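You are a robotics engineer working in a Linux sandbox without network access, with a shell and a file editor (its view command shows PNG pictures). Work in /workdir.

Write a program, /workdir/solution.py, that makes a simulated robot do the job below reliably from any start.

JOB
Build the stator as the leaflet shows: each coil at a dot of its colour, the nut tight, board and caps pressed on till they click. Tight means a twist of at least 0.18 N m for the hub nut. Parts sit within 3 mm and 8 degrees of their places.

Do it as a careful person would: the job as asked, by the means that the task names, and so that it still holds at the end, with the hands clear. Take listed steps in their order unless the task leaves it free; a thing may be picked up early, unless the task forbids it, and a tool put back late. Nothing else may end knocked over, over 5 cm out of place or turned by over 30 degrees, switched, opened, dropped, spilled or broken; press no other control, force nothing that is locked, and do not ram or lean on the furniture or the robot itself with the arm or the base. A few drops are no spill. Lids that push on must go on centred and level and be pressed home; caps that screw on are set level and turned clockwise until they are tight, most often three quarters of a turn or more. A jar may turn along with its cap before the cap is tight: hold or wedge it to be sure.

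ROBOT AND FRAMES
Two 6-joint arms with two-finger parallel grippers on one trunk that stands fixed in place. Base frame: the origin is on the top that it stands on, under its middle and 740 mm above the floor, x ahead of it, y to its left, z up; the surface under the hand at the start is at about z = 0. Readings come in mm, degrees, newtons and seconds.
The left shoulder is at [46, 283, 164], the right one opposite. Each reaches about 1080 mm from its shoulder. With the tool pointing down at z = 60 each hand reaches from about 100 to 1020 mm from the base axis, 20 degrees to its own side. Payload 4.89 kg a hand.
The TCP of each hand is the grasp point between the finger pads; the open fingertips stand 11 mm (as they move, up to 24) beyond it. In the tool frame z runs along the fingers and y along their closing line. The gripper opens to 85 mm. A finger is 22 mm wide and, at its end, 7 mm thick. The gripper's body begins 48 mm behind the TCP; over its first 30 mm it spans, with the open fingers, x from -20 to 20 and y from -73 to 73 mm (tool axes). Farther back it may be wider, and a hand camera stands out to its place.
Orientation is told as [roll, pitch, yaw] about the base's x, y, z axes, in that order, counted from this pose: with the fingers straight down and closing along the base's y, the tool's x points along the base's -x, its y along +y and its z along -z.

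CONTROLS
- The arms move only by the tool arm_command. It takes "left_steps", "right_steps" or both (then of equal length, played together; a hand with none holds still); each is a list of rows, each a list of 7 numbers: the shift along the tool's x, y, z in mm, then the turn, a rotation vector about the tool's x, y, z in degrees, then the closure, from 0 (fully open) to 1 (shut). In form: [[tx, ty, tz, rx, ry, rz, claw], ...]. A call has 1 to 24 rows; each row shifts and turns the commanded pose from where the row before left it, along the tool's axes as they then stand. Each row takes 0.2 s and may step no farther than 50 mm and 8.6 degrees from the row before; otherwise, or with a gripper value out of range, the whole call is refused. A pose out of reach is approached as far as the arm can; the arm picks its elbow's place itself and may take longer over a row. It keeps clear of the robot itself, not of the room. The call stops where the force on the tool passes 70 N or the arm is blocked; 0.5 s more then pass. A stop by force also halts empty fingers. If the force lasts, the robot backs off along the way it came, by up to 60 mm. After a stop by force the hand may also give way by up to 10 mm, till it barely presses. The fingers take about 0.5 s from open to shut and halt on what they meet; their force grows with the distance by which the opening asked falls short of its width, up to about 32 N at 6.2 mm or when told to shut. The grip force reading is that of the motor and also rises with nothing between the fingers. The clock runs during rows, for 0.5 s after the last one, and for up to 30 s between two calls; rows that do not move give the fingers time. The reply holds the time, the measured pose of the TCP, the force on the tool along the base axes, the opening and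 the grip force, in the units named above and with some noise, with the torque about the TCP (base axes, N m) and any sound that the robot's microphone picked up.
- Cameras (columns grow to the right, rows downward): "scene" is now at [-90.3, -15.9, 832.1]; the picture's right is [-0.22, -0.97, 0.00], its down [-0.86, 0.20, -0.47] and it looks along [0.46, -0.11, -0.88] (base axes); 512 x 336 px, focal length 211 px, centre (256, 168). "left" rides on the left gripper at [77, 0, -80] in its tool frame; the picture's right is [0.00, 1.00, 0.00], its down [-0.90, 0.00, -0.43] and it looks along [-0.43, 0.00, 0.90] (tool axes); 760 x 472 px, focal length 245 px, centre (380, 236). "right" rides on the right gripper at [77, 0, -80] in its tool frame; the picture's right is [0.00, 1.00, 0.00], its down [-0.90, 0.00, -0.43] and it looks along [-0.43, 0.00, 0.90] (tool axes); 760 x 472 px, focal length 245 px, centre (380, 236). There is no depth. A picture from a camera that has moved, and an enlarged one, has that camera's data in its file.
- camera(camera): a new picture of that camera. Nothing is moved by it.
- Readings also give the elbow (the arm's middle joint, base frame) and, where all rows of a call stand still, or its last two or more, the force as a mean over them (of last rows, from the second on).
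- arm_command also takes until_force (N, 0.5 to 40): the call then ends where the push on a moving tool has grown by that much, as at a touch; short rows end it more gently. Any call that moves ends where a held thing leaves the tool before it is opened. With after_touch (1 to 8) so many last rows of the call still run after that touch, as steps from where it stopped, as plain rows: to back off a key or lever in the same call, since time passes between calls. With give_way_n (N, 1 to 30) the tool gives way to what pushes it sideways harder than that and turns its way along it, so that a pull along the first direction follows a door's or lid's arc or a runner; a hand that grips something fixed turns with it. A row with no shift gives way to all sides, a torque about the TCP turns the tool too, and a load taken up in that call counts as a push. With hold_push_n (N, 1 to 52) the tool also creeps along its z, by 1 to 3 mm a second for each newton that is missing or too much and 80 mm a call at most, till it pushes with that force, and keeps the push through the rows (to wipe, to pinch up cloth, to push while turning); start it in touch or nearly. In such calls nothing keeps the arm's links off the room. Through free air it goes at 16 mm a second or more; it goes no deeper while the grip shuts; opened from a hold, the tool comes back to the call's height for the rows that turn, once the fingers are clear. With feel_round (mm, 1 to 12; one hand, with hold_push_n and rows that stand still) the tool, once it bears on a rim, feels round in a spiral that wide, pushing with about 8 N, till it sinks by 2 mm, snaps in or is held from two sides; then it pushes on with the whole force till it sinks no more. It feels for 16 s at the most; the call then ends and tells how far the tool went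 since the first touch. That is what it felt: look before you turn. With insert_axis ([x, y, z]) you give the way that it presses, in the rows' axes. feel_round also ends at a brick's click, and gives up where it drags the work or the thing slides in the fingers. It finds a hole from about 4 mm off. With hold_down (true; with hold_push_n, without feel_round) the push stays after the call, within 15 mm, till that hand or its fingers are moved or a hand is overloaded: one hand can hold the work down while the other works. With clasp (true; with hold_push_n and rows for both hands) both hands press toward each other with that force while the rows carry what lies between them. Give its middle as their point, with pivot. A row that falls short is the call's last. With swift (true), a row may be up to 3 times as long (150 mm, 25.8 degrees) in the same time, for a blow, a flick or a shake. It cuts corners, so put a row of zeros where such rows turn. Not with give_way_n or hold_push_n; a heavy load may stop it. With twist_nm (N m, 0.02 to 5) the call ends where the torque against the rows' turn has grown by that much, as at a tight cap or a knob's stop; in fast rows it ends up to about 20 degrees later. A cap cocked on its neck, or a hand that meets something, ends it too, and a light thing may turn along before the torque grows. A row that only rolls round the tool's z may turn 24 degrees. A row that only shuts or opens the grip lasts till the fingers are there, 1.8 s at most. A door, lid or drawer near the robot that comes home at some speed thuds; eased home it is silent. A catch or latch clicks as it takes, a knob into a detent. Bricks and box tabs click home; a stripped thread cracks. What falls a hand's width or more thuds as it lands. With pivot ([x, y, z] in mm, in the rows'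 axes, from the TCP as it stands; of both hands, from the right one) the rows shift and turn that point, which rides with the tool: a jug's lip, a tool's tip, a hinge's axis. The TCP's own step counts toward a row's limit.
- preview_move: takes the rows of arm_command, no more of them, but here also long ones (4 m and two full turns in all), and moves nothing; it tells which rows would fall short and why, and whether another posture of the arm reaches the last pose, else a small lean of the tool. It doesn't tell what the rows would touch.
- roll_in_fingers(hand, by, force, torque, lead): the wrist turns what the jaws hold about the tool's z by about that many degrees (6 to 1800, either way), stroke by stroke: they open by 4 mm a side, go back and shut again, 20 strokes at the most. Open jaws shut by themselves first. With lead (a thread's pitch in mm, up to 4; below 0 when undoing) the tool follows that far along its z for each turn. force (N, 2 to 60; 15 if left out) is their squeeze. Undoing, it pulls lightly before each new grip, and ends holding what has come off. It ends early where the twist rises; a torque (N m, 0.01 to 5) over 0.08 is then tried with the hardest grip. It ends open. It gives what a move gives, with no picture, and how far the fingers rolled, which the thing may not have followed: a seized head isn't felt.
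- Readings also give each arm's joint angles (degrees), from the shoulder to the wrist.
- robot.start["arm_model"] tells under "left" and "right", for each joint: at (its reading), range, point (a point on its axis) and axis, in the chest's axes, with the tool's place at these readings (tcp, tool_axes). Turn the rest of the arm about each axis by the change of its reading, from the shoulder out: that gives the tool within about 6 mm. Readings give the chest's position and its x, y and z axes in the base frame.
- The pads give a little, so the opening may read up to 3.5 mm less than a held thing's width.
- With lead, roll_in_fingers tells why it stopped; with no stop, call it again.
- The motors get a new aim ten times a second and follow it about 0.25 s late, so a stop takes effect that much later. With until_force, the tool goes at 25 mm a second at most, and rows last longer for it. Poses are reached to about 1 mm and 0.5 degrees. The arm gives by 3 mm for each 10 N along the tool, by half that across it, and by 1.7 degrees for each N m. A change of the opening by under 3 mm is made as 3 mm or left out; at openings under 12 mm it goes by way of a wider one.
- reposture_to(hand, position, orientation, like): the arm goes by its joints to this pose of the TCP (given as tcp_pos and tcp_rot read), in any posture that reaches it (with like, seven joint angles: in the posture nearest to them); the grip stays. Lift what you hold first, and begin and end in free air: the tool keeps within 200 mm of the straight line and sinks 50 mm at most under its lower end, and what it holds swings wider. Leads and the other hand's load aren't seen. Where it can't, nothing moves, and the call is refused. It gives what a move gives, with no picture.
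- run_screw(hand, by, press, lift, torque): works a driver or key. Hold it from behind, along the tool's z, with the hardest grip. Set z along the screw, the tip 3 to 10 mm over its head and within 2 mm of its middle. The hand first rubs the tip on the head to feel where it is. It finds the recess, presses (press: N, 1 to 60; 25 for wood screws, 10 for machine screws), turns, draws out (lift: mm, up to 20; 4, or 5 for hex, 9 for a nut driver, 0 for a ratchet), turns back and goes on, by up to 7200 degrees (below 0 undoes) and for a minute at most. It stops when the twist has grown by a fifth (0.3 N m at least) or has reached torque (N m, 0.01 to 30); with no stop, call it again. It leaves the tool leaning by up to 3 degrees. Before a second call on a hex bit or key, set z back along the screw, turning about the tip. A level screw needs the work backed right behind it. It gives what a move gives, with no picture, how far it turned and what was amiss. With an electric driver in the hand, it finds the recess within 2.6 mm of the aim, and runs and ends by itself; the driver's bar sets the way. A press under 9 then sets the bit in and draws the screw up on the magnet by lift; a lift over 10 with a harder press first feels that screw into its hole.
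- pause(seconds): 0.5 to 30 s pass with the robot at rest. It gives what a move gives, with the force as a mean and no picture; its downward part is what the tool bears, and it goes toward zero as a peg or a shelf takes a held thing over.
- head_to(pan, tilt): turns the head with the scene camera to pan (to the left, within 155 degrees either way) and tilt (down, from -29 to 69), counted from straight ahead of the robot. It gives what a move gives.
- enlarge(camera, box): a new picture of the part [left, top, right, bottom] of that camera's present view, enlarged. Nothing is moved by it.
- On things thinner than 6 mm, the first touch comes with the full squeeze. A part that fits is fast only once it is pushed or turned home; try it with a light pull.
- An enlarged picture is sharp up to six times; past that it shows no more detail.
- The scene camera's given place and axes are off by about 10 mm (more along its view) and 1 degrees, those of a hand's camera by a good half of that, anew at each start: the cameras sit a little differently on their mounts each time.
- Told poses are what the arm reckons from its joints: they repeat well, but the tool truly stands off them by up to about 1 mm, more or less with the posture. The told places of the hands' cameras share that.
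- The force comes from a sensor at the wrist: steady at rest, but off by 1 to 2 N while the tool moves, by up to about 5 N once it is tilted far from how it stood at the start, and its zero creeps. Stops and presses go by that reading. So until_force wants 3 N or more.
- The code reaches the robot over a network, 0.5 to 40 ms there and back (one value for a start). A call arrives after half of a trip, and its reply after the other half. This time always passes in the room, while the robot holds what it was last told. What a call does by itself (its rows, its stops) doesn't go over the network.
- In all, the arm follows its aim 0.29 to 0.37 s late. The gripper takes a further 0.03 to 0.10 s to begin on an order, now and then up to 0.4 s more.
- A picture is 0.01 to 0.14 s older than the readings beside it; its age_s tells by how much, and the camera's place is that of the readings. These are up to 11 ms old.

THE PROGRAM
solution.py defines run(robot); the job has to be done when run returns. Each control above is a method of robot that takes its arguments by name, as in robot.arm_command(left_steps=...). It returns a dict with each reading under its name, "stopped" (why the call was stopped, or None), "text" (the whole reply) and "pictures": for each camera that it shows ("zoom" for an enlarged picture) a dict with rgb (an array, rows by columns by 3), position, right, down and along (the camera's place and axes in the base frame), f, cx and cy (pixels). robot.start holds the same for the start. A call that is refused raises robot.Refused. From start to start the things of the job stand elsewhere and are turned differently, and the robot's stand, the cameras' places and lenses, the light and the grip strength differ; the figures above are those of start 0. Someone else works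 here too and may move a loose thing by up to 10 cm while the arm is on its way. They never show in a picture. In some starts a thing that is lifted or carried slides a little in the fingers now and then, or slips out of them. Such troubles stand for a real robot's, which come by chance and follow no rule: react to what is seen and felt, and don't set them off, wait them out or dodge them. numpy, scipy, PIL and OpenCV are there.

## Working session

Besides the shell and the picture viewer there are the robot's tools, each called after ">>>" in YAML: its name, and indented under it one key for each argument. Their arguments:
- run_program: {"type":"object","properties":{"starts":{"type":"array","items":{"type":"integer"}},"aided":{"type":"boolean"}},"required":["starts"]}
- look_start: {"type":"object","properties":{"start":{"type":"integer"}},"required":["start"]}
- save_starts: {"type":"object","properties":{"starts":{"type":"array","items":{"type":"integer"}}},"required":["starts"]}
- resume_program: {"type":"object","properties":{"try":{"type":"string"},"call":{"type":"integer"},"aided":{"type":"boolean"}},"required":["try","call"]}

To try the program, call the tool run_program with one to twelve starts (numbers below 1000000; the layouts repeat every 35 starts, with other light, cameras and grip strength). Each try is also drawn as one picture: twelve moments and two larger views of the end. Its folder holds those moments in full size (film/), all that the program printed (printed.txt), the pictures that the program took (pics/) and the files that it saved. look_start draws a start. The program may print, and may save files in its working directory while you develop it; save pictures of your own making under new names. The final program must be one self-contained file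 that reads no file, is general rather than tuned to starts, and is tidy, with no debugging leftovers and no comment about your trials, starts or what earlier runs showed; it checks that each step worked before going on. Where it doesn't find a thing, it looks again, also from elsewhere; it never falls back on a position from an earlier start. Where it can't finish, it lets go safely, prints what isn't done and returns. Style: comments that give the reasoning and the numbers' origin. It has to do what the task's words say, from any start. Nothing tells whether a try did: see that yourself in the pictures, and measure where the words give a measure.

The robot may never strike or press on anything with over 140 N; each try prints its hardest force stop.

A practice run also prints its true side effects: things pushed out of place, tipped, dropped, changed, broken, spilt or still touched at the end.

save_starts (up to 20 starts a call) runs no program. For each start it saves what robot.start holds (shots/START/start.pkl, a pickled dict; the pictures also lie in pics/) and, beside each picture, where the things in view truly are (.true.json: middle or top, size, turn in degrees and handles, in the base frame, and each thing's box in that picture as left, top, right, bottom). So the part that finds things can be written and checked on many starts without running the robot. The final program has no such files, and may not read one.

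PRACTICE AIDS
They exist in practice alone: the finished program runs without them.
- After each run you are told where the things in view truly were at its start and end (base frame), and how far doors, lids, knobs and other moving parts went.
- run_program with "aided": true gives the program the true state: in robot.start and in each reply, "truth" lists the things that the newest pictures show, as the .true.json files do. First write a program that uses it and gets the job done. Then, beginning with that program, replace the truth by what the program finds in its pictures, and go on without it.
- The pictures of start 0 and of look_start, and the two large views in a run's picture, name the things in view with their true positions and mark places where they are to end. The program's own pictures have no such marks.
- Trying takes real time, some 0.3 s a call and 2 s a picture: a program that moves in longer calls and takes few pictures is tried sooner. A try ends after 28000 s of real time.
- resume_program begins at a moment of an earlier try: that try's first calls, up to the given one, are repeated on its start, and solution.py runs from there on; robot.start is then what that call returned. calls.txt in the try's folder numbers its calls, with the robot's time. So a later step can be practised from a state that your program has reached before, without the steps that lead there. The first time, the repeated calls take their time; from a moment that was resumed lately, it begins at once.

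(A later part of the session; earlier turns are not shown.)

```bash
cd /workdir; cp -r src /tmp/src_033; cat src/10_head.py src/15_log.py src/20_shapes.py src/25_kinds.py
```

```text
"""Builds the segmented stator of the leaflet.

Order of work, as on the leaflet: four yellow, four green and four blue coils, the terminal plate,
the spacer, the nut, the hall board and the three caps.

Every part goes through the same loop: find it, look at it again from just above, grip it, see how
it sits in the fingers, line it up with its seat in the same picture, push it home by feel, let go
and check it by eye. A part that lies on its side, or that no hand can take with the grip it needs
for assembly, is first stood upright on a free spot of the bench.

Units are mm, degrees, newtons and seconds. Poses are 4 x 4 matrices, in the base frame unless
said otherwise. The sizes of the parts were triangulated from close pictures of them.
"""
import copy
import functools
import itertools
from dataclasses import dataclass, replace

import cv2
import numpy as np
from scipy import ndimage
from scipy.optimize import least_squares
from scipy.sparse import csgraph
from scipy.spatial import ConvexHull
from scipy.spatial.transform import Rotation

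X, Y, Z = np.eye(3)


class Trouble(Exception):
    """A step did not work. The message says what was seen or felt."""


class Lost(Trouble):
    """A part is not where it was thought to be; place tells where to look for it."""

    def __init__(self, message, place):
        super().__init__(message)
        self.place = place


# ---------------------------------------------------------------------------------------------
# Poses
# ---------------------------------------------------------------------------------------------

def make_pose(axes, place=(0, 0, 0)):
    pose = np.eye(4)
    pose[:3, :3] = axes
    pose[:3, 3] = place
    return pose


def shift(place):
    return make_pose(np.eye(3), place)


def turn(vector):
    """The turn by a rotation vector in degrees."""
    return make_pose(Rotation.from_rotvec(vector, degrees=True).as_matrix())


def nudge(six):
    """A shift (first three numbers) and a turn (last three) as one pose."""
    return shift(six[:3]) @ turn(six[3:])


def inverse(pose):
    return make_pose(pose[:3, :3].T, -pose[:3, :3].T @ pose[:3, 3])


def apply(pose, points):
    return np.asarray(points, float) @ pose[:3, :3].T + pose[:3, 3]


def difference(start, end):
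    """The six numbers that nudge start onto end, in start's own axes."""
    step = inverse(start) @ end
    return np.r_[step[:3, 3], Rotation.from_matrix(step[:3, :3]).as_rotvec(degrees=True)]


def apart(start, end):
    """The distance and the angle between two poses."""
    six = difference(start, end)
    return np.linalg.norm(six[:3]), np.linalg.norm(six[3:])


def unit(vectors):
    return vectors / (np.linalg.norm(vectors, axis=-1, keepdims=True) + 1e-12)


def polar(radius, angle, z=0.0):
    return np.array([radius * np.cos(np.radians(angle)), radius * np.sin(np.radians(angle)), z])


def heading(vector):
    return np.degrees(np.arctan2(vector[1], vector[0]))


def turn_down(way):
    """The least turn that makes a direction point straight down."""
    axis = np.cross(way, -Z)
    return turn(unit(axis + 1e-6 * Y) * np.degrees(np.arctan2(np.linalg.norm(axis), -way[2])))


DOWN = make_pose(np.diag([-1.0, 1.0, -1.0]))    # the tool at roll = pitch = yaw = 0


def log(*a, **k):
    pass


# ---------------------------------------------------------------------------------------------
# Shapes: each thing is a few convex pieces of one colour each
# ---------------------------------------------------------------------------------------------

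def box(x, y, z, bevel=0.0):
    """The corners of a box, given by its ranges; bevel breaks its edges."""
    low, high = np.transpose([x, y, z]).astype(float)
    insets = (1 - np.eye(3)) * bevel
    return np.array([corner for inset in insets
                     for corner in itertools.product(*zip(low + inset, high - inset))])


def lathe(profile, at=(0, 0), sides=24):
    """The corners of a round body about an upright axis; profile lists (radius, height)."""
    return np.array([polar(radius, angle, z) + [*at, 0] for radius, z in profile
                     for angle in np.arange(sides) * 360 / sides])


def spot(radius, z, at=(0, 0)):
    """A round mark or hole, drawn as a film on a level face."""
    return lathe([(radius, z - 0.05), (radius, z + 0.05)], at)


def upright_prism(outline, z):
    """A prism whose outline lists (x, y) for one side and is mirrored to the other."""
    return np.array([(x, side * y, h) for x, y in outline for side in (1, -1) for h in z])


class Shape:
    """Convex pieces, with points along their edges for matching against pictures."""

    def __init__(self, pieces):
        self.colours = [colour for colour, _ in pieces]
        self.pieces = [corners for _, corners in pieces]
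        self.corners = np.vstack(self.pieces)
        self.planes = []
        samples = []
        for number, corners in enumerate(self.pieces):
            hull = ConvexHull(corners)
            self.planes.append(np.unique(hull.equations.round(5), axis=0))
            for face, neighbours in enumerate(hull.neighbors):
                for opposite, other in enumerate(neighbours):
                    normals = hull.equations[[face, other], :3]
                    a, b = corners[np.delete(hull.simplices[face], opposite)]
                    length = np.linalg.norm(b - a)
                    if other < face or normals[0] @ normals[1] > 0.9999 or length < 0.3:
                        continue
                    count = int(np.ceil(length / 1.5))
                    samples += [(*(a + (b - a) * (k + 0.5) / count), *unit(b - a),
                                 *normals.ravel(), number) for k in range(count)]
        samples = np.array(samples)
        self.points, self.tangents = samples[:, 0:3], samples[:, 3:6]
        self.normals = samples[:, 6:12].reshape(-1, 2, 3)
        self.radius = np.linalg.norm(self.corners, axis=1).max()

    def cast(self, pose, origin, targets):
        """For the rays from origin to targets: the first piece hit (-1 for none), and how far
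        along the ray (1 is at the target)."""
        back = inverse(pose)
        origin = apply(back, origin)
        rays = (apply(back, targets) - origin).astype(np.float32)
        first, depth = np.full(len(rays), -1), np.full(len(rays), np.inf)
        near = np.flatnonzero(origin @ origin - (unit(rays) @ origin) ** 2 < self.radius ** 2)
        for number, planes in enumerate(self.planes if len(near) else []):
            slope = planes[:, :3].astype(np.float32) @ rays[near].T + np.float32(1e-9)
            reach = -(planes[:, :3] @ origin + planes[:, 3]).astype(np.float32)[:, None] / slope
            enter = np.where(slope < 0, reach, 0).max(0)
            hit = (enter < np.where(slope > 0, reach, np.inf).min(0)) & (enter < depth[near])
            first[near[hit]], depth[near[hit]] = number, enter[hit]
        return first, depth


def fingertip(opening):
    """How far the fingertips stand beyond the TCP, found by touching the bench."""
    return float(np.interp(opening, [0, 22, 40, 60, 85], [24.4, 24.3, 22.8, 19.2, 11.0]))


def finger_boxes(opening):
    """The ranges of pad, backing and knuckle of the finger on the tool's +y side."""
    tip, face = fingertip(opening), opening / 2
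    return [((-11, 11), (face, face + 7), (tip - 42, tip)),
            ((-10, 10), (face + 7, face + 13.5), (tip - 42, tip - 8)),
            ((-17, 17), (face, face + 27), (tip - 75, tip - 42))]


def finger_shape(opening):
    """The fingers as they hide things from the hand's own camera, a little oversize."""
    return Shape([("hand", box(np.add(x, [-1, 1]), np.add(y, [0, 1]), np.add(z, [-20, 0.7]))
                   * [1, side, 1]) for x, y, z in finger_boxes(opening) for side in (1, -1)])


def winding(x_ends, proud):
    """A stretch of a coil's winding: a rounded rectangle that grows toward the shoe."""
    corners = []
    for x in x_ends:
        radius, end = (np.interp(x, [-6.9, 11], sizes) + proud for sizes in ([7.2, 9.3], [21.6, 22.7]))
        for angle, y, z in itertools.product(range(0, 91, 15), (1, -1), (1, -1)):
            across, up, _ = polar(radius, angle) + [4.1, end - radius, 0]
            corners.append((x, y * across, z * up))
    return np.array(corners)


def coil_shape(colour):
    """x runs from the dovetail to the pole shoe, z along the dovetail."""
    shoe = [(13.1, 18.1)] + [(17.6 - y * y / 158, y) for y in np.linspace(0, 18.1, 5)]
    return Shape([(colour, box((-9.0, -6.9), (-12.3, 12.3), (-23.9, 23.9), 0.5)),
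                  (colour, box((11.0, 13.1), (-14.9, 14.9), (-23.9, 23.9), 0.5)),
                  ("copper", winding((-6.9, 11.0), 0.0)),
                  (colour, winding((-1.0, 5.1), 0.2)),
                  ("iron", upright_prism([(-18, 6.5), (-9, 3.5)], (-12, 12))),
                  ("iron", upright_prism(shoe, (-12, 12)))])


DOTS = ["yellow", "yellow", "green", "green", "blue", "blue"] * 2     # from the key, anticlockwise
DOT_PLACES = np.array([polar(36.5, 30 * number, 73) for number in range(12)])
KEY = Shape([("dark", box((7.2, 10), (-1.9, 1.9), (73, 82)))])         # on the foot of the shaft
DOT_RING = Shape([(colour, spot(4.7, 73, at[:2])) for colour, at in zip(DOTS, DOT_PLACES)])

# The hub on its fixture. x runs toward the key; the origin is on the bench.
HUB = Shape([("blue", box((-90, 90), (-90, 90), (0, 13))),
             ("dark", lathe([(77, 13), (77, 36)])),
             ("pale", lathe([(50, 49), (50, 73)])),
             ("steel", lathe([(7.4, 73), (7.4, 112)], sides=12))]
            + [("steel", lathe([(7, 13), (7, 19)], (x, y), 6)) for x in (-79, 79) for y in (-79, 79)])


def tray_shape():
    """A floor, and a rim with rounded corners; each section of the rim is (inset, height)."""
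    sections = np.array([[polar(22, angle, z) + np.sign(polar(1, quarter + 45)) * [98 - inset, 63 - inset, 0]
                          for inset, z in ((3, 0), (0, 18), (9, 18), (13, 4))]
                         for quarter in range(0, 360, 90) for angle in range(quarter, quarter + 91, 30)])
    rim = np.concatenate([sections, np.roll(sections, 1, axis=0)], axis=1)
    return Shape([("tray", corners) for corners in [np.vstack(sections[:, [0, 3]]), *rim]])


TRAY = tray_shape()

# The leaflet's stand is a tent; the origin is at its lower front edge, and it leans back along x.
# It is drawn as a stair, 6 mm oversize. The bench's back rail runs a little behind it.
LEAFLET_HALF, LEAFLET_TOP, RAIL = 210, np.array([149.0, 0, 265]), 235
LEAFLET = Shape([("paper", box((LEAFLET_TOP[0] * step / 30 - 6, 200 - 1.5 * step), (-216, 216),
                               (0, LEAFLET_TOP[2] * (step + 1) / 30))) for step in range(30)])

# The foot of the camera mast, in the base frame.
MAST_FOOT = Shape([("mast", lathe([(56, 0), (56, 45)])), ("mast", box((-125, 62), (-23, 23), (0, 113)))])

STUDS = {"yellow": polar(36, -55), "green": polar(36, 0), "blue": polar(36, 55)}    # on the plate
PINS = np.array([(-31.0, 20, 0), (-31.0, -20, 0)])

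# x runs toward the keyway; the origin is in the middle of the underside.
PLATE = Shape([("dark", lathe([(50, 0), (50, 2.8)], sides=48)), ("dark", lathe([(14, 2.8), (14, 13.9)])),
               ("hole", spot(8.1, 13.9)), ("pale", spot(1.2, 14, (12.4, 0)))]
              + [(colour, spot(9, 3, at[:2])) for colour, at in STUDS.items()]
              + [("stud", lathe([(2.4, 3), (2.4, 11.9), (1.8, 12.6)], at[:2], 12)) for at in STUDS.values()]
              + [("pale", lathe([(2.1, 2.8), (2.1, 7.5), (1.4, 8.2)], at[:2], 12)) for at in PINS])

SPACER = Shape([("brass", lathe([(10.8, -6), (11.5, -5.3), (11.5, 5.3), (10.8, 6)]))]
               + [(colour, spot(radius, side * z)) for side in (1, -1)
                  for colour, radius, z in (("brass", 10.8, 6), ("hole", 9, 6.05))])

# Two of its flats face along y.
NUT = Shape([("pale", lathe([(12.7, -4.7), (12.7, 4.7)], sides=6)),
             ("pale", lathe([(10.1, -5.5), (11, -4.7), (11, 4.7), (10.1, 5.5)]))]
            + [(colour, spot(radius, side * z)) for side in (1, -1)
               for colour, radius, z in (("pale", 10.1, 5.5), ("hole", 8.1, 5.55))])

# The sensors are on the -x side; the origin is on the underside, between the holes.
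BOARD = Shape([("lacquer", box((-10, 10), (-27, 27), (0, 1.55))),
               ("pale", box((-4, 8), (-10, 10), (1.55, 14.6), 0.9)),
               ("dark", box((-1.5, 5.5), (-8, 8), (14.55, 14.7)))]
              + [("hole", spot(2.5, 1.55, (0, y))) for y in PINS[:, 1]]
              + [("dark", box((-8.7, -6.8), (y - 1.9, y + 1.9), (1.55, 6.4))) for y in (-12, 0, 12)])


def cap_shape(colour):
    """The closed, chamfered end is up."""
    return Shape([(colour, lathe([(6.5, -10.5), (6.5, 9.05), (5.1, 10.5)])),
                  (colour, spot(5.1, 10.5)), ("hole", spot(2.9, -10.5))])


# ---------------------------------------------------------------------------------------------
# The kinds of parts: how they look, lie, are gripped and go in
# ---------------------------------------------------------------------------------------------

def spins(step, extent=360):
    return [turn(Z * angle) for angle in range(0, extent, step)]


SQUARE = np.array(list(itertools.product((-1, 1), (-1, 1), [0])))
FACE = np.array(list(itertools.product(np.linspace(-1, 1, 9), [0], np.linspace(-1, 1, 9))))


@dataclass(eq=False)
class Grip:
    """A way to pinch a part. The frame's origin lies between the two faces, its y runs across
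    them, and its z is up when the part is put down again."""
    frame: np.ndarray
    width: float
    face: tuple                         # half the size of a face, along the frame's x and z
    bite: float                         # how far below the origin the fingertips may go
    assembles: bool = True              # whether the part can be put in its seat with this grip
    skew: float = 0.0                   # the hand comes turned by this; the pads then turn the part
    risk: float = 0.0                   # added to its cost, so that an unsure grip is a last resort

    @property
    def gape(self):
        return self.width + 13          # wide enough to go round a part that is 6 mm off

    @property
    def release(self):
        return self.width + 8           # the gripper ignores much smaller changes

    def tool(self, lean, aside, up, floor):
        """The tool's pose in the part's frame when it leans so far about the closing line and
        takes the part so far off centre. The fingertips keep above a floor, given by its upward
        direction and its level in the part's frame."""
        axes = self.frame @ turn(Y * lean) @ DOWN
        limits = [(up, floor), (self.frame[:3, 2], self.frame[:3, 2] @ self.frame[:3, 3] - self.bite)]
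        tips = apply(axes, SQUARE * [11, self.gape / 2 + 7, 0] + aside * X)
        depth = min(((tips @ way).min() - level) / -(axes[:3, 2] @ way) for way, level in limits)
        return axes @ shift([aside, 0, depth - fingertip(self.width)])


def grips(symmetries, frame, *sizes, **more):
    """The same grip under each of a part's symmetries, and with the hand either way round."""
    return [Grip(symmetry @ frame @ flip, *sizes, **more) for symmetry in symmetries for flip in spins(180)]


def askew(square):
    """The same grips with the hand a little off square, for a part in a tight corner."""
    return [replace(grip, assembles=False, skew=skew, risk=2) for grip in square for skew in (-12, 12)]


@dataclass(eq=False)
class Kind:
    name: str
    shape: Shape
    marks: dict             # the colours that tell it, each with the least area (mm2) ever in sight
    downs: list             # the directions that may point down when it rests, the upright one first
    grips: list
    likenesses: list        # turns after which it looks and fits the same

    def gap(self, pose, other):
        """The distance and the angle between two poses of the part, its symmetries left aside."""
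        return min((apart(pose @ likeness, other) for likeness in self.likenesses), key=lambda gap: gap[1])

    def way(self, axes):
        """The number of the way to rest that is nearest to these axes, and its down direction."""
        downs = np.array([apply(axes @ likeness, unit(np.array(self.downs))) - axes[:3, 3] for likeness in self.likenesses])
        nearest = np.unravel_index(downs[..., 2].argmin(), downs.shape[:2])
        return nearest[1], downs[nearest]

    def grips_by_rest(self):
        """For each way to rest, the grips from which the part is put down that way."""
        ways = [self.way(inverse(grip.frame))[0] for grip in self.grips]
        return [[grip for grip, way in zip(self.grips, ways) if way == number] for number in range(len(self.downs))]

    def standing(self, axes):
        """Its pose with these axes on a floor at the origin."""
        return make_pose(axes[:3, :3], -Z * (self.shape.corners @ axes[2, :3]).min())

    def settled(self, pose):
        """The pose that it tips into when it is let go on the bench in this one."""
        return shift(pose[:3, 3] * [1, 1, 0]) @ self.standing(turn_down(self.way(pose)[1]) @ pose)

    def rests(self):
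        """For each way to rest, its different poses on a floor at the origin, 10 degrees apart."""
        ways = []
        for down in unit(np.array(self.downs)):
            rest = self.standing(turn_down(down))
            poses = [rest]
            for spin in spins(10)[1:]:
                if self.gap(spin @ rest, rest)[1] < 8:
                    break
                poses.append(spin @ rest)
            ways.append(poses)
        return ways


AS_IS = [np.eye(4)]
ENDS = [np.eye(4), turn(X * 180)]       # either end up
COLOURS = ["yellow", "green", "blue"]


def either_end(turns):
    return [spin @ end for spin in turns for end in ENDS]


def by_the_ends(length, diameter):
    """Grips for a round part that lies on its side: along its axis or, where it lies aslant to a
    wall, from one rim to the other. Its chamfers take about 0.7 mm off that width."""
    radius = diameter / 2
    ways = grips(spins(90), turn(X * 90), length, (0.7 * radius, 0.7 * radius), 0.8 * radius, assembles=False)
    for angle, side in itertools.product((16, 32, 48, 64), (1, -1)):
        width, offset, _ = apply(turn(Z * -angle), [length, diameter, 0])
        ways += grips(spins(90), turn(X * 90) @ turn(Z * side * angle), width - 0.7, (abs(offset) / 2, 1),
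                      0.8 * radius, assembles=False, risk=3)
    return ways


# A coil is taken by the end of its two flanges. The fingertips stay 2.5 mm above the dovetail,
# whose end is level with the top of the hub once the coil is home. One that has fallen over is
# taken by the edges of the shoe or of the inner flange, by its two ends, or from shoe to dovetail.
COIL_GRIPS = (grips(ENDS, shift([2.05, 0, 19]) @ turn(Z * 90), 22.1, (11, 4.5), 4.5)
              + grips(ENDS, shift(X * 14), 36.2, (1, 12), 12, assembles=False)
              + grips(ENDS, shift(X * -8), 26.5, (1, 16), 7, assembles=False)
              + grips([shift(X * 2) @ turn(Z * angle) for angle in (15.7, 164.3, 90, -90)], turn(X * 90),
                      47.8, (10, 10), 10, assembles=False)
              + grips(ENDS, turn(X * 90) @ turn(Z * 90), 35.6, (10, 5), 5, assembles=False))
COILS = {colour: Kind(f"{colour} coil", coil_shape(colour), {colour: 60, "copper": 60},
                      [-Z, (-0.27, 0.96, 0), X, -X, (-0.8, 0, -0.6)], COIL_GRIPS, ENDS)
         for colour in COLOURS}

# On its stud a cap is held by its upper half, so that the fingers stay above the coils. One that
# stands on its head is first laid on its side.
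CAP_GRIPS = (grips(spins(15, 180), shift(Z * 5), 13, (0, 4), 4.5)
             + grips(either_end(spins(15, 180)), np.eye(4), 13, (0, 9), 9, assembles=False)
             + grips(spins(30), turn(Y * 90), 13, (9, 0), 5, assembles=False) + by_the_ends(21, 13))
CAPS = {colour: Kind(f"{colour} cap", cap_shape(colour), {colour: 60}, [-Z, X, Z], CAP_GRIPS, spins(15))
        for colour in COLOURS}

TERMINAL_PLATE = Kind("terminal plate", PLATE, {"dark": 3000, "yellow": 60, "green": 40, "blue": 60}, [-Z],
                      grips(spins(15, 180), shift(Z * 9.5), 28, (0, 4), 4.5), AS_IS)
BRASS_SPACER = Kind("spacer", SPACER, {"brass": 50}, [-Z, X],
                    grips(either_end(spins(15, 180)), np.eye(4), 23, (0, 5), 4) + by_the_ends(12, 23),
                    either_end(spins(15)))
NUT_GRIPS = grips(either_end(spins(60, 180)), np.eye(4), 22, (6, 4.5), 3.5)
NUT_GRIPS += (askew(NUT_GRIPS) + by_the_ends(11, 25.4)
              + grips(either_end(spins(60, 180)), turn(Z * 30), 25.4, (0, 4.5), 3.5, assembles=False))
HUB_NUT = Kind("nut", NUT, {"pale": 70}, [-Z, Y], NUT_GRIPS, either_end(spins(60)))

# The board is taken by its connector, above the sensors. One that has fallen over is taken by its
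# ends and put down on an edge: at 35 degrees it tips onto its underside, at 90 onto its side.
BOARD_GRIPS = (grips(AS_IS, shift([2, 0, 11]), 20, (5, 3), 3.5)
               + grips(AS_IS, shift([2, 0, 11]) @ turn(Z * 90), 12, (9, 3), 3, assembles=False))
BOARD_GRIPS += (askew(BOARD_GRIPS)
                + grips([turn(Y * 35), turn(Y * -35)], np.eye(4), 54, (7, 4), 4, assembles=False)
                + grips([turn(Y * 90), turn(Y * -90)], np.eye(4), 54, (1, 10), 8, assembles=False))
HALL_BOARD = Kind("hall board", BOARD, {"pale": 50, "lacquer": 200}, [-Z, (0.99, 0, 0.16), (-0.92, 0, 0.39), Z],
                  BOARD_GRIPS, AS_IS)

BY_SIZE = [[TERMINAL_PLATE], list(COILS.values()), [HALL_BOARD, HUB_NUT, BRASS_SPACER, *CAPS.values()]]


@dataclass(eq=False)
class Part:
    kind: Kind
    pose: np.ndarray

    @property
    def thing(self):
        return self.kind.shape, self.pose

    @property
    def corners(self):
        return apply(self.pose, self.kind.shape.corners)

    def overlaps(self, other):
        return apart(self.pose, other.pose)[0] < 0.5 * (self.kind.shape.radius + other.kind.shape.radius)


@dataclass(eq=False)
class Hold:
    """A part in the fingers; pose is in the tool's frame."""
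    kind: Kind
    grip: Grip
    pose: np.ndarray

    @property
    def cover(self):
        """The share of the two faces that the pads cover; none if something wider lies between them."""
        def between_pads(points):
            return points[(np.abs(points[:, 0]) < 11) & (points[:, 2] < fingertip(self.grip.width))]

        if (np.abs(between_pads(apply(self.pose, self.kind.shape.points[::3]))[:, 1]) > self.grip.width / 2 + 0.7).any():
            return 0.0
        face = apply(self.pose @ self.grip.frame, FACE * [self.grip.face[0], 0, self.grip.face[1]])
        return len(between_pads(face)) / len(face)


@dataclass(eq=False)
class Seat:
    """Where a part is to end, on the hub or on the plate."""
    name: str
    kind: Kind
    place: np.ndarray
    on_plate: bool = False
    catch: float = 0.0                  # how far above its seat it is stopped by its snap or thread


SEATS = [Seat(f"{colour} coil at dot {number + 1}", COILS[colour], turn(Z * 30 * number) @ shift([62, 0, 61]))
         for colour in COLOURS for number in range(12) if DOTS[number] == colour]
SEATS += [Seat("terminal plate", TERMINAL_PLATE, shift(Z * 73)),
          Seat("spacer", BRASS_SPACER, shift(Z * 20), on_plate=True),
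          Seat("nut", HUB_NUT, shift(Z * 31.5), on_plate=True, catch=12),
          Seat("hall board", HALL_BOARD, shift([-31, 0, 3]), on_plate=True, catch=2)]
SEATS += [Seat(f"{colour} cap", CAPS[colour], shift(STUDS[colour] + Z * 13.5), on_plate=True, catch=4)
          for colour in reversed(COLOURS)]
```

```bash
cd /workdir; cat src/30_view.py src/35_fixtures.py src/37_parts.py
```

```text
# ---------------------------------------------------------------------------------------------
# Pictures
# ---------------------------------------------------------------------------------------------

# Colours are told apart by log(green / red) and log(green / blue), which shade does not change.
BENCH_TINT = np.array([0.47, 0.25])     # the bench mat, averaged over many lights and cameras


def tints(rgb):
    logs = np.log(rgb + 6.0)            # the 6 keeps grain in black areas from looking coloured
    return logs[..., 1] - logs[..., 0], logs[..., 1] - logs[..., 2]


def warmth(rgb):
    """How far a green leans toward yellow; gloss does not change this. The mat has 0.03 to 0.07,
    the hall board about 0.08 more."""
    over_red, over_blue = tints(rgb)
    return over_blue - 0.45 * over_red


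def bench_pixels(rgb):
    over_red, over_blue = tints(rgb)
    return ((over_red > 0.25) & (over_red < 0.75) & (over_blue > 0.1) & (over_blue < 0.45)
            & (rgb[..., 1] > 60))


def white_balance(rgb):
    """The channel gains that give the bench, seen in a wide picture, its usual colour."""
    rgb = cv2.blur(rgb.astype(np.float32), (3, 3))
    mat = bench_pixels(rgb)
    if mat.mean() < 0.03:
        return np.ones(3, np.float32)
    red, blue = np.exp([np.median(tint[mat]) for tint in tints(rgb)] - BENCH_TINT)
    return np.array([red, 1, blue], np.float32)


def colour_maps(rgb, bench_level, bench_warmth):
    """For each colour, how surely (0 to 1) each pixel has it."""
    def above(values, limit, width=0.1):
        return np.clip((values - limit) / width + 0.5, 0, 1)

    a, b = tints(rgb)
    light = rgb[..., 1] / bench_level
    grey = 1 - above(np.hypot(a - 0.03, 1.3 * b), 0.25)
    yellowish = above(b, -2.5 * a, 0.2)
    green = above(b, 0.4, 0.08) * above(a, 0.22)
    # Metals shine: their highlights are nearly white, and brass mirrors the bench as dark green.
    return {"yellow": above(b, 0.55) * yellowish * (1 - above(a, 0.22)),
            "brass": np.maximum(above(b, 0.28) * above(a, -0.6) * (1 - above(a, 0.22)), green),
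            "copper": above(b, 0.08 - 0.3 * a) * (1 - yellowish) * (1 - above(a, -0.12)),
            "green": green,
            "lacquer": above(a, 0.18) * above(warmth(rgb), bench_warmth + 0.04, 0.03),
            "blue": (1 - above(b, -0.28)) * above(a, 0.05),
            "pale": grey * above(light, 0.7, 0.2),
            "dark": grey * (1 - above(light, 0.7, 0.2)),
            "bench": (above(a, 0.18) * (1 - above(a, 0.75)) * above(b, 0.08)
                      * (1 - above(b, 0.42, 0.08)))}


# The other surfaces that a colour's map answers to.
LOOKALIKES = {"yellow": ["brass"], "brass": ["yellow", "green", "copper"], "copper": [], "green": [], "blue": [],
              "lacquer": ["green"], "pale": ["steel", "iron", "hole"], "dark": ["steel", "iron", "hole"]}


def told_camera(picture):
    """The camera's pose as told: x to the picture's right, y down it, z along the view."""
    axes = np.column_stack([picture["right"], picture["down"], picture["along"]])
    return make_pose(Rotation.from_matrix(axes).as_matrix(), picture["position"])


class View:
    """A picture and the camera that took it, which is off its told pose by error. blockers lists
    the things, as (shape, pose), that may hide what is sought."""

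    def __init__(self, picture, gains, error=np.eye(4), blockers=()):
        raw = picture["rgb"].astype(np.float32)
        self.rgb = cv2.GaussianBlur(raw, (0, 0), 0.7) * gains
        self.told = told_camera(picture)
        self.camera = self.told @ error
        self.blockers = list(blockers)
        self.unmasked = np.ones(np.floor_divide(raw.shape[:2], 4) + 1, bool)    # in blocks of 4 px
        self.explained = {}                     # for a colour, the blocks where known things show it
        self.focal = picture["f"]
        self.centre = np.array([picture["cx"], picture["cy"]]) - 0.5    # pixel 0 spans 0 to 1
        # Each picture has its own exposure; the bench is the measure of light and dark.
        mat = bench_pixels(self.rgb)
        self.bench_level, self.bench_warmth = 150.0, 0.05
        if mat.mean() > 0.05:
            self.bench_level = np.median(self.rgb[mat, 1])
            self.bench_warmth = np.clip(np.median(warmth(self.rgb[mat])), 0.03, 0.06)

    @property
    def eye(self):
        return self.camera[:3, 3]

    def pixels(self, points):
        local = apply(inverse(self.camera), points)
        return self.centre + self.focal * local[..., :2] / np.maximum(local[..., 2:], 1e-3)

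    def on_level(self, pixels, z):
        """Where the rays through these pixels meet the level plane at height z."""
        flat = (np.asarray(pixels, float) - self.centre) / self.focal
        rays = np.concatenate([flat, np.ones_like(flat[..., :1])], -1) @ self.camera[:3, :3].T
        return self.eye + rays * (z - self.eye[2]) / rays[..., 2:]

    def shows(self, points):
        """Whether each point is in the picture and not behind a thing known to be in the way."""
        flat = points.reshape(-1, 3)
        pixels = self.pixels(flat)
        seen = ((pixels > 1) & (pixels < np.subtract(self.rgb.shape[1::-1], 2))).all(1)
        seen[seen] = self.unmasked[tuple((pixels[seen, ::-1] // 4).astype(int).T)]
        short = flat + 3 * unit(self.eye - flat)        # what a point lies on does not hide it
        for shape, pose in self.blockers:
            seen[seen] = shape.cast(pose, self.eye, short[seen])[1] > 1
        return seen.reshape(points.shape[:-1])

    def behind(self, things):
        """The same picture with more things in the way."""
        view = copy.copy(self)
        view.blockers = self.blockers + list(things)
        return view

    def block_ends(self):
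        """Where the ray through each block meets the bench."""
        return self.on_level(np.indices(self.unmasked.shape)[::-1].reshape(2, -1).T * 4 + 2, 0)

    def without(self, things=(), capsules=()):
        """The same picture with all left out that shows these things or (ends, radius) capsules."""
        ends = self.block_ends()
        rays = np.stack([ends * 0 + self.eye, ends], 1)
        hit = np.zeros(len(ends), bool)
        for shape, pose in things:
            hit |= shape.cast(pose, self.eye, ends)[0] >= 0
        for axis, radius in capsules:
            hit |= segment_gaps(rays, axis) < radius
        view = copy.copy(self)
        view.unmasked = self.unmasked & ~ndimage.binary_dilation(hit.reshape(self.unmasked.shape))
        return view

    def knowing(self, things):
        """The same picture, less the colours that these things account for. A part of another
        colour that lies on them still shows."""
        ends = self.block_ends()
        shown, nearest = np.full(len(ends), ""), np.full(len(ends), np.inf)
        for shape, pose in things:
            piece, depth = shape.cast(pose, self.eye, ends)
            shown = np.where(depth < nearest, np.array(shape.colours)[piece], shown)
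            nearest = np.minimum(depth, nearest)
        view, shown = copy.copy(self), shown.reshape(self.unmasked.shape)
        view.explained = {colour: cv2.dilate(np.isin(shown, [colour, *others]).astype(np.uint8), disc(1))
                          for colour, others in LOOKALIKES.items()}
        return view

    def colours_at(self, pixels):
        return cv2.remap(self.rgb, pixels.astype(np.float32), None, cv2.INTER_LINEAR,
                         borderMode=cv2.BORDER_REPLICATE)

    def flatten(self, middle, half, cell):
        """The picture redrawn on the level plane through a point, out to half from it: the cells'
        places, their colour maps, and which of them the picture shows."""
        steps = np.arange(-int(half / cell), int(half / cell) + 1) * cell
        places = middle + np.stack(np.meshgrid(steps, steps, [0], indexing="ij"), -1)[:, :, 0]
        seen, pixels = self.shows(places), self.pixels(places).astype(np.float32)
        maps = colour_maps(self.colours_at(pixels), self.bench_level, self.bench_warmth)
        for colour, blocks in self.explained.items():
            maps[colour] *= 1 - cv2.remap(blocks, pixels / 4 - 0.5, None, cv2.INTER_NEAREST)
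        return places, {name: (sure * seen).astype(np.float32) for name, sure in maps.items()}, seen


def match_colours(view, shape, colours, guesses, reach):
    """Slides each guessed pose sideways, by up to reach, to where the shape's colours best cover
    those of the picture. Gives (overlap, pose) for each; the overlap is the shared area over the
    joint area, from 0 to 1."""
    middle = np.mean([apply(guess, shape.corners).mean(0) for guess in guesses], axis=0)
    cell = max(0.6, shape.radius / 35)
    halo = 2 * int(4 / cell) + 1                        # no such colour is expected 4 mm around
    inner = int((1.15 * shape.radius + 6) / cell)
    slide = int(np.ceil(reach / cell))
    places, maps, seen = view.flatten(middle, (inner + slide + 0.5) * cell, cell)
    window = places[slide:-slide, slide:-slide]
    seen = seen.astype(np.float32)
    coloured = np.minimum(sum(maps[colour] for colour in colours), 1)

    def cover(image, mask):
        return cv2.matchTemplate(image, mask.astype(np.float32), cv2.TM_CCORR)

    found = []
    for guess in guesses:
        piece = shape.cast(guess, view.eye, window.reshape(-1, 3))[0].reshape(window.shape[:2])
        drawn = np.array(shape.colours + [""])[piece]
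        expected = np.isin(drawn, colours)
        around = cv2.dilate((piece >= 0).astype(np.uint8), np.ones((halo, halo), np.uint8))
        shared = sum(cover(maps[colour], drawn == colour) for colour in colours)
        # What is hidden counts a little, so that a sliver at the picture's edge cannot win.
        joint = (cover(0.9 * seen + 0.1, expected) + cover(coloured, (around > 0) & (drawn != "hole"))
                 - shared)
        overlap = shared / (joint + 1)
        best = np.unravel_index(overlap.argmax(), overlap.shape)
        offset = np.r_[np.array(best) - slide, 0] * cell
        found.append((float(overlap[best]), shift(offset) @ guess))
    return found


def ranked(fits):
    """Entries that begin with a score, the best first."""
    return sorted(fits, key=lambda fit: -fit[0])


def visible_edges(view, shape, pose):
    """Which of the shape's edge points are outlines or sharp creases that the picture shows."""
    sight = apply(inverse(pose), view.eye) - shape.points
    facing = np.einsum("nkj,nj->nk", shape.normals, sight) > 0
    sharp = (shape.normals[:, 0] * shape.normals[:, 1]).sum(1) < 0.5
    chosen = np.flatnonzero((facing[:, 0] != facing[:, 1]) | (facing.all(1) & sharp))
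    points = apply(pose, shape.points[chosen])
    hidden = (1 - shape.cast(pose, view.eye, points)[1]) * np.linalg.norm(sight[chosen], axis=1)
    return chosen[(hidden < 0.25) & view.shows(points)]


def nearest_edges(view, shape, pose, chosen, reach):
    """Looks across each edge point, up to reach mm to either side, for the picture's edge.
    Gives the pixel found, the direction across, the pixels per mm and whether there was one."""
    points = apply(pose, shape.points[chosen])
    pixels = view.pixels(points)
    along = unit(view.pixels(points + 0.1 * shape.tangents[chosen] @ pose[:3, :3].T) - pixels)
    across = along[:, ::-1] * [1, -1]
    scale = np.median(view.focal / apply(inverse(view.camera), points)[:, 2])
    span = max(reach * scale, 2.0)
    steps = np.arange(-np.ceil(span) - 2, np.ceil(span) + 2.1, 0.5)
    lines = pixels[:, None] + steps[:, None] * across[:, None]
    # The root evens out light and shade; three lines side by side even out the grain.
    profile = np.sqrt(sum(view.colours_at(lines + k * along[:, None]) for k in (-1.5, 0, 1.5)) / 3)
    slope = np.linalg.norm(profile[:, 4:] - profile[:, :-4], axis=2)
    left, here, right = slope[:, :-2], slope[:, 1:-1], slope[:, 2:]
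    steps = steps[3:-3]
    merit = np.where((here >= left) & (here > right), here, 0) * np.exp(-(steps / span) ** 2)
    rows, best = np.arange(len(points)), merit.argmax(1)
    left, here, right = left[rows, best], here[rows, best], right[rows, best]
    offset = steps[best] + 0.25 * (right - left) / np.maximum(2 * here - left - right, 1e-6)
    found = (merit[rows, best] > 0) & (here > 0.45)     # grain alone stays under this
    return pixels + offset[:, None] * across, across, scale, found


def fit_edges(views, shape, pose, slack, axes=np.eye(4), widest=1.6):
    """Refines a pose till the shape's edges lie on those of the pictures, which are sought up to
    widest mm away. slack tells how far the pose may be off along and about the given axes (mm and
    degrees). Gives the pose and the share of the shape's edges that the pictures confirm."""
    centre = make_pose(axes[:3, :3], pose[:3, 3])
    local = inverse(centre) @ pose
    six, share = np.zeros(6), 0.0
    for reach in np.r_[np.geomspace(widest, 0.45, 6), 0.45]:
        now = centre @ nudge(six) @ local
        slopes, misses, fits = [], [], []
        for view in views:
            chosen = visible_edges(view, shape, now)
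            if len(chosen) < 12:
                continue
            edge, across, scale, found = nearest_edges(view, shape, now, chosen, reach)

            def miss(change):
                points = apply(centre @ nudge(six + change) @ local, shape.points[chosen])
                return ((view.pixels(points) - edge) * across).sum(1) / scale

            base = miss(np.zeros(6))
            slopes.append(np.array([(miss(step) - base) / 0.01 for step in np.eye(6) * 0.01]).T[found])
            misses.append(base[found])
            fits.append(found & (np.abs(base) < max(0.25, 1.0 / scale)))
        if not fits:
            return pose, 0.0
        slopes, misses, share = np.vstack(slopes), np.concatenate(misses), np.concatenate(fits).mean()
        change, stiff = np.zeros(6), np.diag(1 / np.square(slack))
        for _ in range(4):
            # Neighbouring points share their errors, so each counts as good to 0.5 mm only.
            weight = 1 / 0.5 ** 2 / (1 + ((misses + slopes @ change) / (0.35 * reach)) ** 2) ** 2
            change = -np.linalg.solve(slopes.T * weight @ slopes + stiff,
                                      slopes.T * weight @ misses + stiff @ six)
        six += change
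    return centre @ nudge(six) @ local, float(share)


# ---------------------------------------------------------------------------------------------
# Finding the hub, the leaflet and the trays
# ---------------------------------------------------------------------------------------------

def guess_hub(view, around, reach):
    """The likeliest place of the hub in a wide picture, by its pale top, black disc and blue foot."""
    pose = shift([*around[:2], 0])
    for span in (reach, 40):            # the second round has the perspective right
        guesses = [shift(pose[:3, 3]) @ turn(Z * angle) for angle in (0, 22, 45, 67)]
        pose = ranked(match_colours(view, HUB, ["blue", "dark", "pale"], guesses, span))[0][1]
    return pose


def find_dots(view, guess, reach, angles):
    """The pose of the hub by its ring of dots, which leaves half a turn open; None if it is not
    there."""
    def best(guesses):
        return ranked(match_colours(view, DOT_RING, COLOURS, guesses, reach))[0]

    pose = best([guess @ turn(Z * angle) for angle in angles])[1]
    # Till the camera is calibrated, the ring may seem up to 20 mm nearer or farther than it is.
    sight = unit(view.eye - apply(pose, 73 * Z))
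    overlap, pose = ranked(best([shift(sight * step) @ pose]) for step in range(-24, 25, 8))[0]
    pose, share = fit_edges([view], DOT_RING, pose, [6, 6, 12, 3, 3, 3], widest=2.5)
    return pose if overlap > 0.25 and share > 0.6 else None


def calibrate(views, tools, rings):
    """Finds how a hand's camera is off its told pose, from pictures taken while the tool turned
    over the hub, and the poses that the ring of dots seemed to have. Gives that error, the true
    pose of the hub and the mean miss in mm."""
    seen = [view.pixels(apply(ring, DOT_PLACES)) for view, ring in zip(views, rings)]
    guess = shift([*rings[0][:2, 3], 0]) @ turn(Z * heading(rings[0][:3, 0]))
    # The camera is off by about 6 mm and 0.6 degrees; the fixture stands flat on the bench; and
    # the tool as a whole may lean a little more than the arm reckons.
    slack = np.array([6, 6, 6, 0.6, 0.6, 0.6, 20, 20, 0.1, 0.1, 0.1, 5, 0.3, 0.3])

    def misses(unknowns):
        dots, rows = apply(guess @ nudge(unknowns[6:12]), DOT_PLACES), []
        for view, tool, pixels in zip(views, tools, seen):
            lean = shift(tool[:3, 3]) @ turn([*unknowns[12:], 0]) @ shift(-tool[:3, 3])
            local = apply(inverse(lean @ view.told @ nudge(unknowns[:6])), dots)
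            rows.append(local[:, :2] - (pixels - view.centre) / view.focal * local[:, 2:])
        return np.ravel(rows)

    best = least_squares(lambda unknowns: np.r_[misses(unknowns) / 0.3, unknowns / slack], 0 * slack).x
    hub = guess @ nudge(best[6:12])
    middle = apply(hub, DOT_PLACES).mean(0)
    return (nudge(best[:6]), shift([*middle[:2], 0]) @ turn(Z * heading(hub[:3, 0])),
            np.abs(misses(best)).mean())


def face_key(views, hub):
    """Turns the hub's pose by half a turn if the black key is on the other side of the shaft. Bare
    steel can look dark as well, so the key's outline counts as much as its darkness."""
    def evidence(pose):
        scores = []
        for view in (view for view in views if apply(inverse(pose), view.eye)[0] > 0):
            key, share = fit_edges([view.behind([(HUB, pose)])], KEY, pose, [0.7, 0.7, 0.3, 0.1, 0.1, 0.5])
            middle = view.pixels(apply(key, [[KEY.corners.mean(0)]]))
            scores.append(share - view.colours_at(middle).mean() / view.bench_level)
        return np.mean(scores or [-0.4])    # the key gives -0.2 or more, bare steel -0.6 or less

    return max((hub, hub @ turn(Z * 180)), key=evidence)


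def paper_and_bench(view):
    """Three images: 1 on the leaflet's paper, on the bench, and wherever the robot is not in the way."""
    maps = colour_maps(view.rgb, view.bench_level, view.bench_warmth)
    rows, columns = np.indices(view.rgb.shape[:2])
    seen = view.without(view.blockers).unmasked[rows // 4, columns // 4].astype(np.float32)
    return seen * cv2.morphologyEx(maps["pale"], cv2.MORPH_CLOSE, np.ones((5, 5))), seen * maps["bench"], seen


def find_leaflet(views, hub):
    """The leaflet's pose and a score up to 1: paper just inside its edges, bench just before it
    and beside it. It stands 150 to 350 mm behind the hub, whose key points to the bench's front."""
    def probes(inset):
        across = np.linspace(-1, 1, 13)[:, None] * (LEAFLET_HALF - inset) * Y
        up = np.linspace(0.1, 0.8, 8)[:, None] * LEAFLET_TOP
        paper = [across + unit(LEAFLET_TOP) * inset]
        paper += [up + side * (LEAFLET_HALF - inset) * Y for side in (1, -1)]
        beside = [up[:3] * X + side * (LEAFLET_HALF + inset) * Y for side in (1, -1)]
        return np.vstack(paper), np.vstack([across - inset * X] + beside)

    def scores(trials, inset):
        angles = np.radians(trials[:, 2:])
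        total = np.zeros(len(trials))
        for kind, points in enumerate(probes(inset)):
            ahead, aside = points[:, 0] + trials[:, :1], points[:, 1] + trials[:, 1:2]
            world = np.stack([ahead * np.cos(angles) - aside * np.sin(angles),
                              ahead * np.sin(angles) + aside * np.cos(angles),
                              points[:, 2] + 0 * ahead], -1) + hub[:3, 3]
            sums, counts = 0.0, 0.5
            for view, image in zip(views, images):
                pixels = view.pixels(world).astype(np.float32)
                sums += cv2.remap(image[kind], pixels, None, cv2.INTER_NEAREST)
                counts += cv2.remap(image[2], pixels, None, cv2.INTER_NEAREST)
            total += (sums / counts).mean(1) / 2
        return total

    images = [paper_and_bench(view) for view in views]
    trials = np.array(list(itertools.product(range(150, 351, 15), range(-160, 161, 20), range(140, 221, 4))))
    trials = trials + [0, 0, heading(hub[:3, 0])]
    best = trials[scores(trials, 16).argmax()]
    for inset, steps in ((8, (4, 5, 1.0)), (4, (1.5, 2, 0.4))):
        trials = best + np.array(list(itertools.product(range(-5, 6), repeat=3))) * steps
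        best = trials[scores(trials, inset).argmax()]
    pose = shift(hub[:3, 3]) @ turn(Z * best[2]) @ shift([*best[:2], 0])
    return pose, scores(best[None], 8)[0]


def chart_bench(views, middle):
    """Places 4 mm apart, at half a tray's height, and for each 1 where the pictures show bench,
    -1 where they show something else and 0 where none shows it."""
    total = count = 0
    for view in views:
        places, maps, seen = view.flatten(middle + 9 * Z, 800, 4)
        total, count = total + 2 * maps["bench"] - seen, count + seen
    return places, (total / np.maximum(count, 1)).astype(np.float32)


def find_trays(views, places, chart):
    """The poses of all tray-sized rectangles that are not bench and have bench around them."""
    offsets = places[:81, :81] - places[40, 40]
    scores = []
    for spin in spins(2, 180):
        beyond = (np.abs(apply(inverse(spin), offsets)[..., :2]) - TRAY.corners.max(0)[:2]).max(-1)
        stencil = np.sign(beyond) * (np.abs(beyond) < 20)
        scores.append(cv2.filter2D(chart, -1, stencil / np.abs(stencil).sum(), borderType=cv2.BORDER_CONSTANT))
    best, angles = np.max(scores, axis=0), 2 * np.argmax(scores, axis=0)
    peaks = (best > 0.5) & (best == cv2.dilate(best, disc(35)))
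    trays = []
    for place, angle in zip(places[peaks] * [1, 1, 0], angles[peaks]):
        # The rim has three edges side by side, so a fit from one guess may settle on the wrong one.
        fits = [fit_edges(views, TRAY, shift(place) @ turn(Z * angle) @ shift(offset),
                          [4, 4, 0.01, 0.01, 0.01, 2], widest=4) for offset in 3 * SQUARE]
        trays.append(max(fits, key=lambda fit: fit[1])[0])
    return trays


# ---------------------------------------------------------------------------------------------
# Finding loose parts
# ---------------------------------------------------------------------------------------------

SURE = 0.35             # parts in full view score 0.4 to 0.9 in a wide picture, and more in a close one


def likely_places(places, maps, kind, any_way):
    """Where a flattened picture has a lone patch of the kind's colours and size. A part that may
    lie any way need not show all of its colours."""
    cell = places[1, 0, 0] - places[0, 0, 0]
    size = kind.shape.radius / cell
    window = (2 * int(size) + 1,) * 2
    marks = [cv2.boxFilter(maps[colour], -1, window, normalize=False) * cell ** 2 > least
             for colour, least in kind.marks.items()]
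    enough = np.any(marks, axis=0) if any_way else np.all(marks, axis=0)
    coloured = np.minimum(sum(maps[colour] for colour in kind.marks), 1)
    patch = (cv2.GaussianBlur(coloured, (0, 0), 0.5 * size)
             - 1.5 * cv2.GaussianBlur(coloured, (0, 0), 1.5 * size))
    return places[enough & (patch > 0.03) & (patch == cv2.dilate(patch, np.ones(window, np.uint8)))]


def distinct(kind, fits, angle, count):
    """The best few of the (score, pose) fits, no two of them turned alike."""
    chosen = []
    for score, pose in ranked(fits):
        if len(chosen) < count and all(kind.gap(pose, other)[1] > angle for _, other in chosen):
            chosen.append((score, pose))
    return chosen


def recognise(view, kind, place, floor, ways, reach):
    """The best fit of a part that rests, in one of the given ways, on a floor of that height and
    is seen within reach of a place. Gives a score from 0 to 1 and the pose."""
    guesses = []
    for poses in ways:
        height = apply(poses[0], kind.shape.corners)[:, 2].max()
        under = view.on_level(view.pixels(place), floor + height / 2) * [1, 1, 0] + floor * Z
        guesses += [shift(under) @ pose for pose in poses]
    found = ranked(match_colours(view, kind.shape, list(kind.marks), guesses, reach))
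    # Colours alone count for a little, so that a part that leans on something is not passed over.
    fits, enough = [(0.4 * found[0][0], found[0][1])], max(0.7 * found[0][0], 0.2)
    for overlap, pose in distinct(kind, [fit for fit in found if fit[0] > enough], 40, 4):
        pose, share = fit_edges([view], kind.shape, pose, [2, 2, 0.3, 0.3, 0.3, 6])
        fits.append((overlap * share, pose))
    return ranked(fits)[0]


def colours_shown(view, kind, pose):
    """The share of a part's telling colours that the picture has where this pose puts them."""
    shape = kind.shape
    places, maps, seen = view.flatten(apply(pose, shape.corners).mean(0), 1.3 * shape.radius, shape.radius / 30)
    drawn = np.array(shape.colours + [""])[shape.cast(pose, view.eye, places[seen])[0]]
    shown = sum(maps[colour][seen][drawn == colour].sum() for colour in kind.marks)
    return shown / (np.isin(drawn, list(kind.marks)).sum() + 1)


def crossing(eyes, points):
    """The point nearest to the lines from each eye through its point."""
    squash = [np.eye(3) - np.outer(way, way) for way in unit(np.subtract(points, eyes))]
    return np.linalg.solve(sum(squash), sum(each @ eye for each, eye in zip(squash, eyes)))


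def recognise_freely(views, kind, place):
    """The best fit of a part that is near a place, at any height and turned any way, in two
    pictures from different sides. Gives a score from 0 to 1 and the pose."""
    def match(turns, place, reach):
        guesses = [make_pose(axes[:3, :3], place) for axes in turns]
        fits = []
        for both in zip(*(match_colours(view, kind.shape, list(kind.marks), guesses, reach) for view in views)):
            origins = [pose[:3, 3] for _, pose in both]
            middle = crossing([view.eye for view in views], origins)
            miss = np.linalg.norm(np.cross(middle - origins[0], unit(origins[0] - views[0].eye)))
            fits.append((np.sqrt(max(both[0][0] * both[1][0], 0)) / (1 + (miss / 4) ** 2), make_pose(both[0][1][:3, :3], middle)))
        return ranked(fits)

    # 2400 random turns leave gaps of about 15 degrees; a symmetric part needs fewer. A part lies
    # in one of its ways to rest, or leans on something by up to 60 degrees from such a way.
    dice, rests = np.random.default_rng(0), sum(kind.rests, [])
    turns = Rotation.from_quat(dice.normal(size=(2400 // len(kind.likenesses) + 50, 4))).as_matrix()
    turns = [axes for axes in map(make_pose, turns) if kind.way(axes)[1][2] < -0.5]
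    place = match(rests[::3] + turns[:60], place, 35)[0][1][:3, 3]
    reach = max(8, 0.25 * kind.shape.radius)
    rough = (distinct(kind, match(rests, place, reach), 25, 4)
             + distinct(kind, match(turns, place, reach)[:100], 25, 10))
    fits = []
    for _, pose in rough:
        nearby = [pose] + [turn(angles) @ pose for angles in dice.normal(0, 7, (20, 3))]
        overlap, pose = match(nearby, pose[:3, 3], 3)[0]
        pose, _ = fit_edges(views, kind.shape, pose, [3, 3, 3, 8, 8, 8], widest=2.5)
        pose, share = fit_edges(views, kind.shape, pose, [2, 2, 2, 4, 4, 4])
        fits.append((share * max(overlap, match([pose], pose[:3, 3], 1)[0][0]) ** 0.5, pose))
    return ranked(fits)[0]


def spot_parts(view, kinds, terrain, any_way):
    """(rank of size, score, part) for all in a picture that looks like one of the kinds. Larger
    kinds go first, as their details look like small parts. Unless any_way, only caps are
    expected to lie on their side."""
    sightings = []
    for rank, group in enumerate(BY_SIZE):
        places, maps, _ = view.flatten(view.on_level(view.centre, 0), 400, 2)
        for kind in (kind for kind in group if kind in kinds):
            ways = kind.rests if any_way or kind in CAPS.values() else kind.rests[:1]
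            for place in likely_places(places, maps, kind, any_way):
                floor = terrain.floor_seen(view.eye, place)
                if floor < UNKNOWN:             # what lies behind the rail belongs to other stations
                    score, pose = recognise(view, kind, place, floor, ways, 0.35 * kind.shape.radius + 3)
                    score *= view.shows(apply(pose, kind.shape.points)).mean()
                    if score > 0.15:
                        sightings.append((rank, score, Part(kind, pose)))
        view = view.without([part.thing for _, score, part in sightings if score > SURE])
    return sightings


def see_hold(view, hold, tool):
    """How a part now sits in the fingers, and the share of its edges that confirm this. The pads
    fix it sideways; but it may have slid toward the fingertips and swung about the closing line."""
    pivot = shift(apply(hold.pose, hold.grip.frame[:3, 3]))
    fits = []
    for slide, swing in itertools.product((0, -3, 3, 6, 9), (0, -8, 8, -16, 16, -26, 26)):
        guess = tool @ shift(Z * slide) @ pivot @ turn(Y * swing) @ inverse(pivot) @ hold.pose
        pose, share = fit_edges([view], hold.kind.shape, guess, [0.4, 0.3, 2, 0.4, 4, 1], axes=tool)
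        fits.append((share - abs(slide) / 150 - abs(swing) / 400, inverse(tool) @ pose, share))
    return ranked(fits)[0][1:]
```

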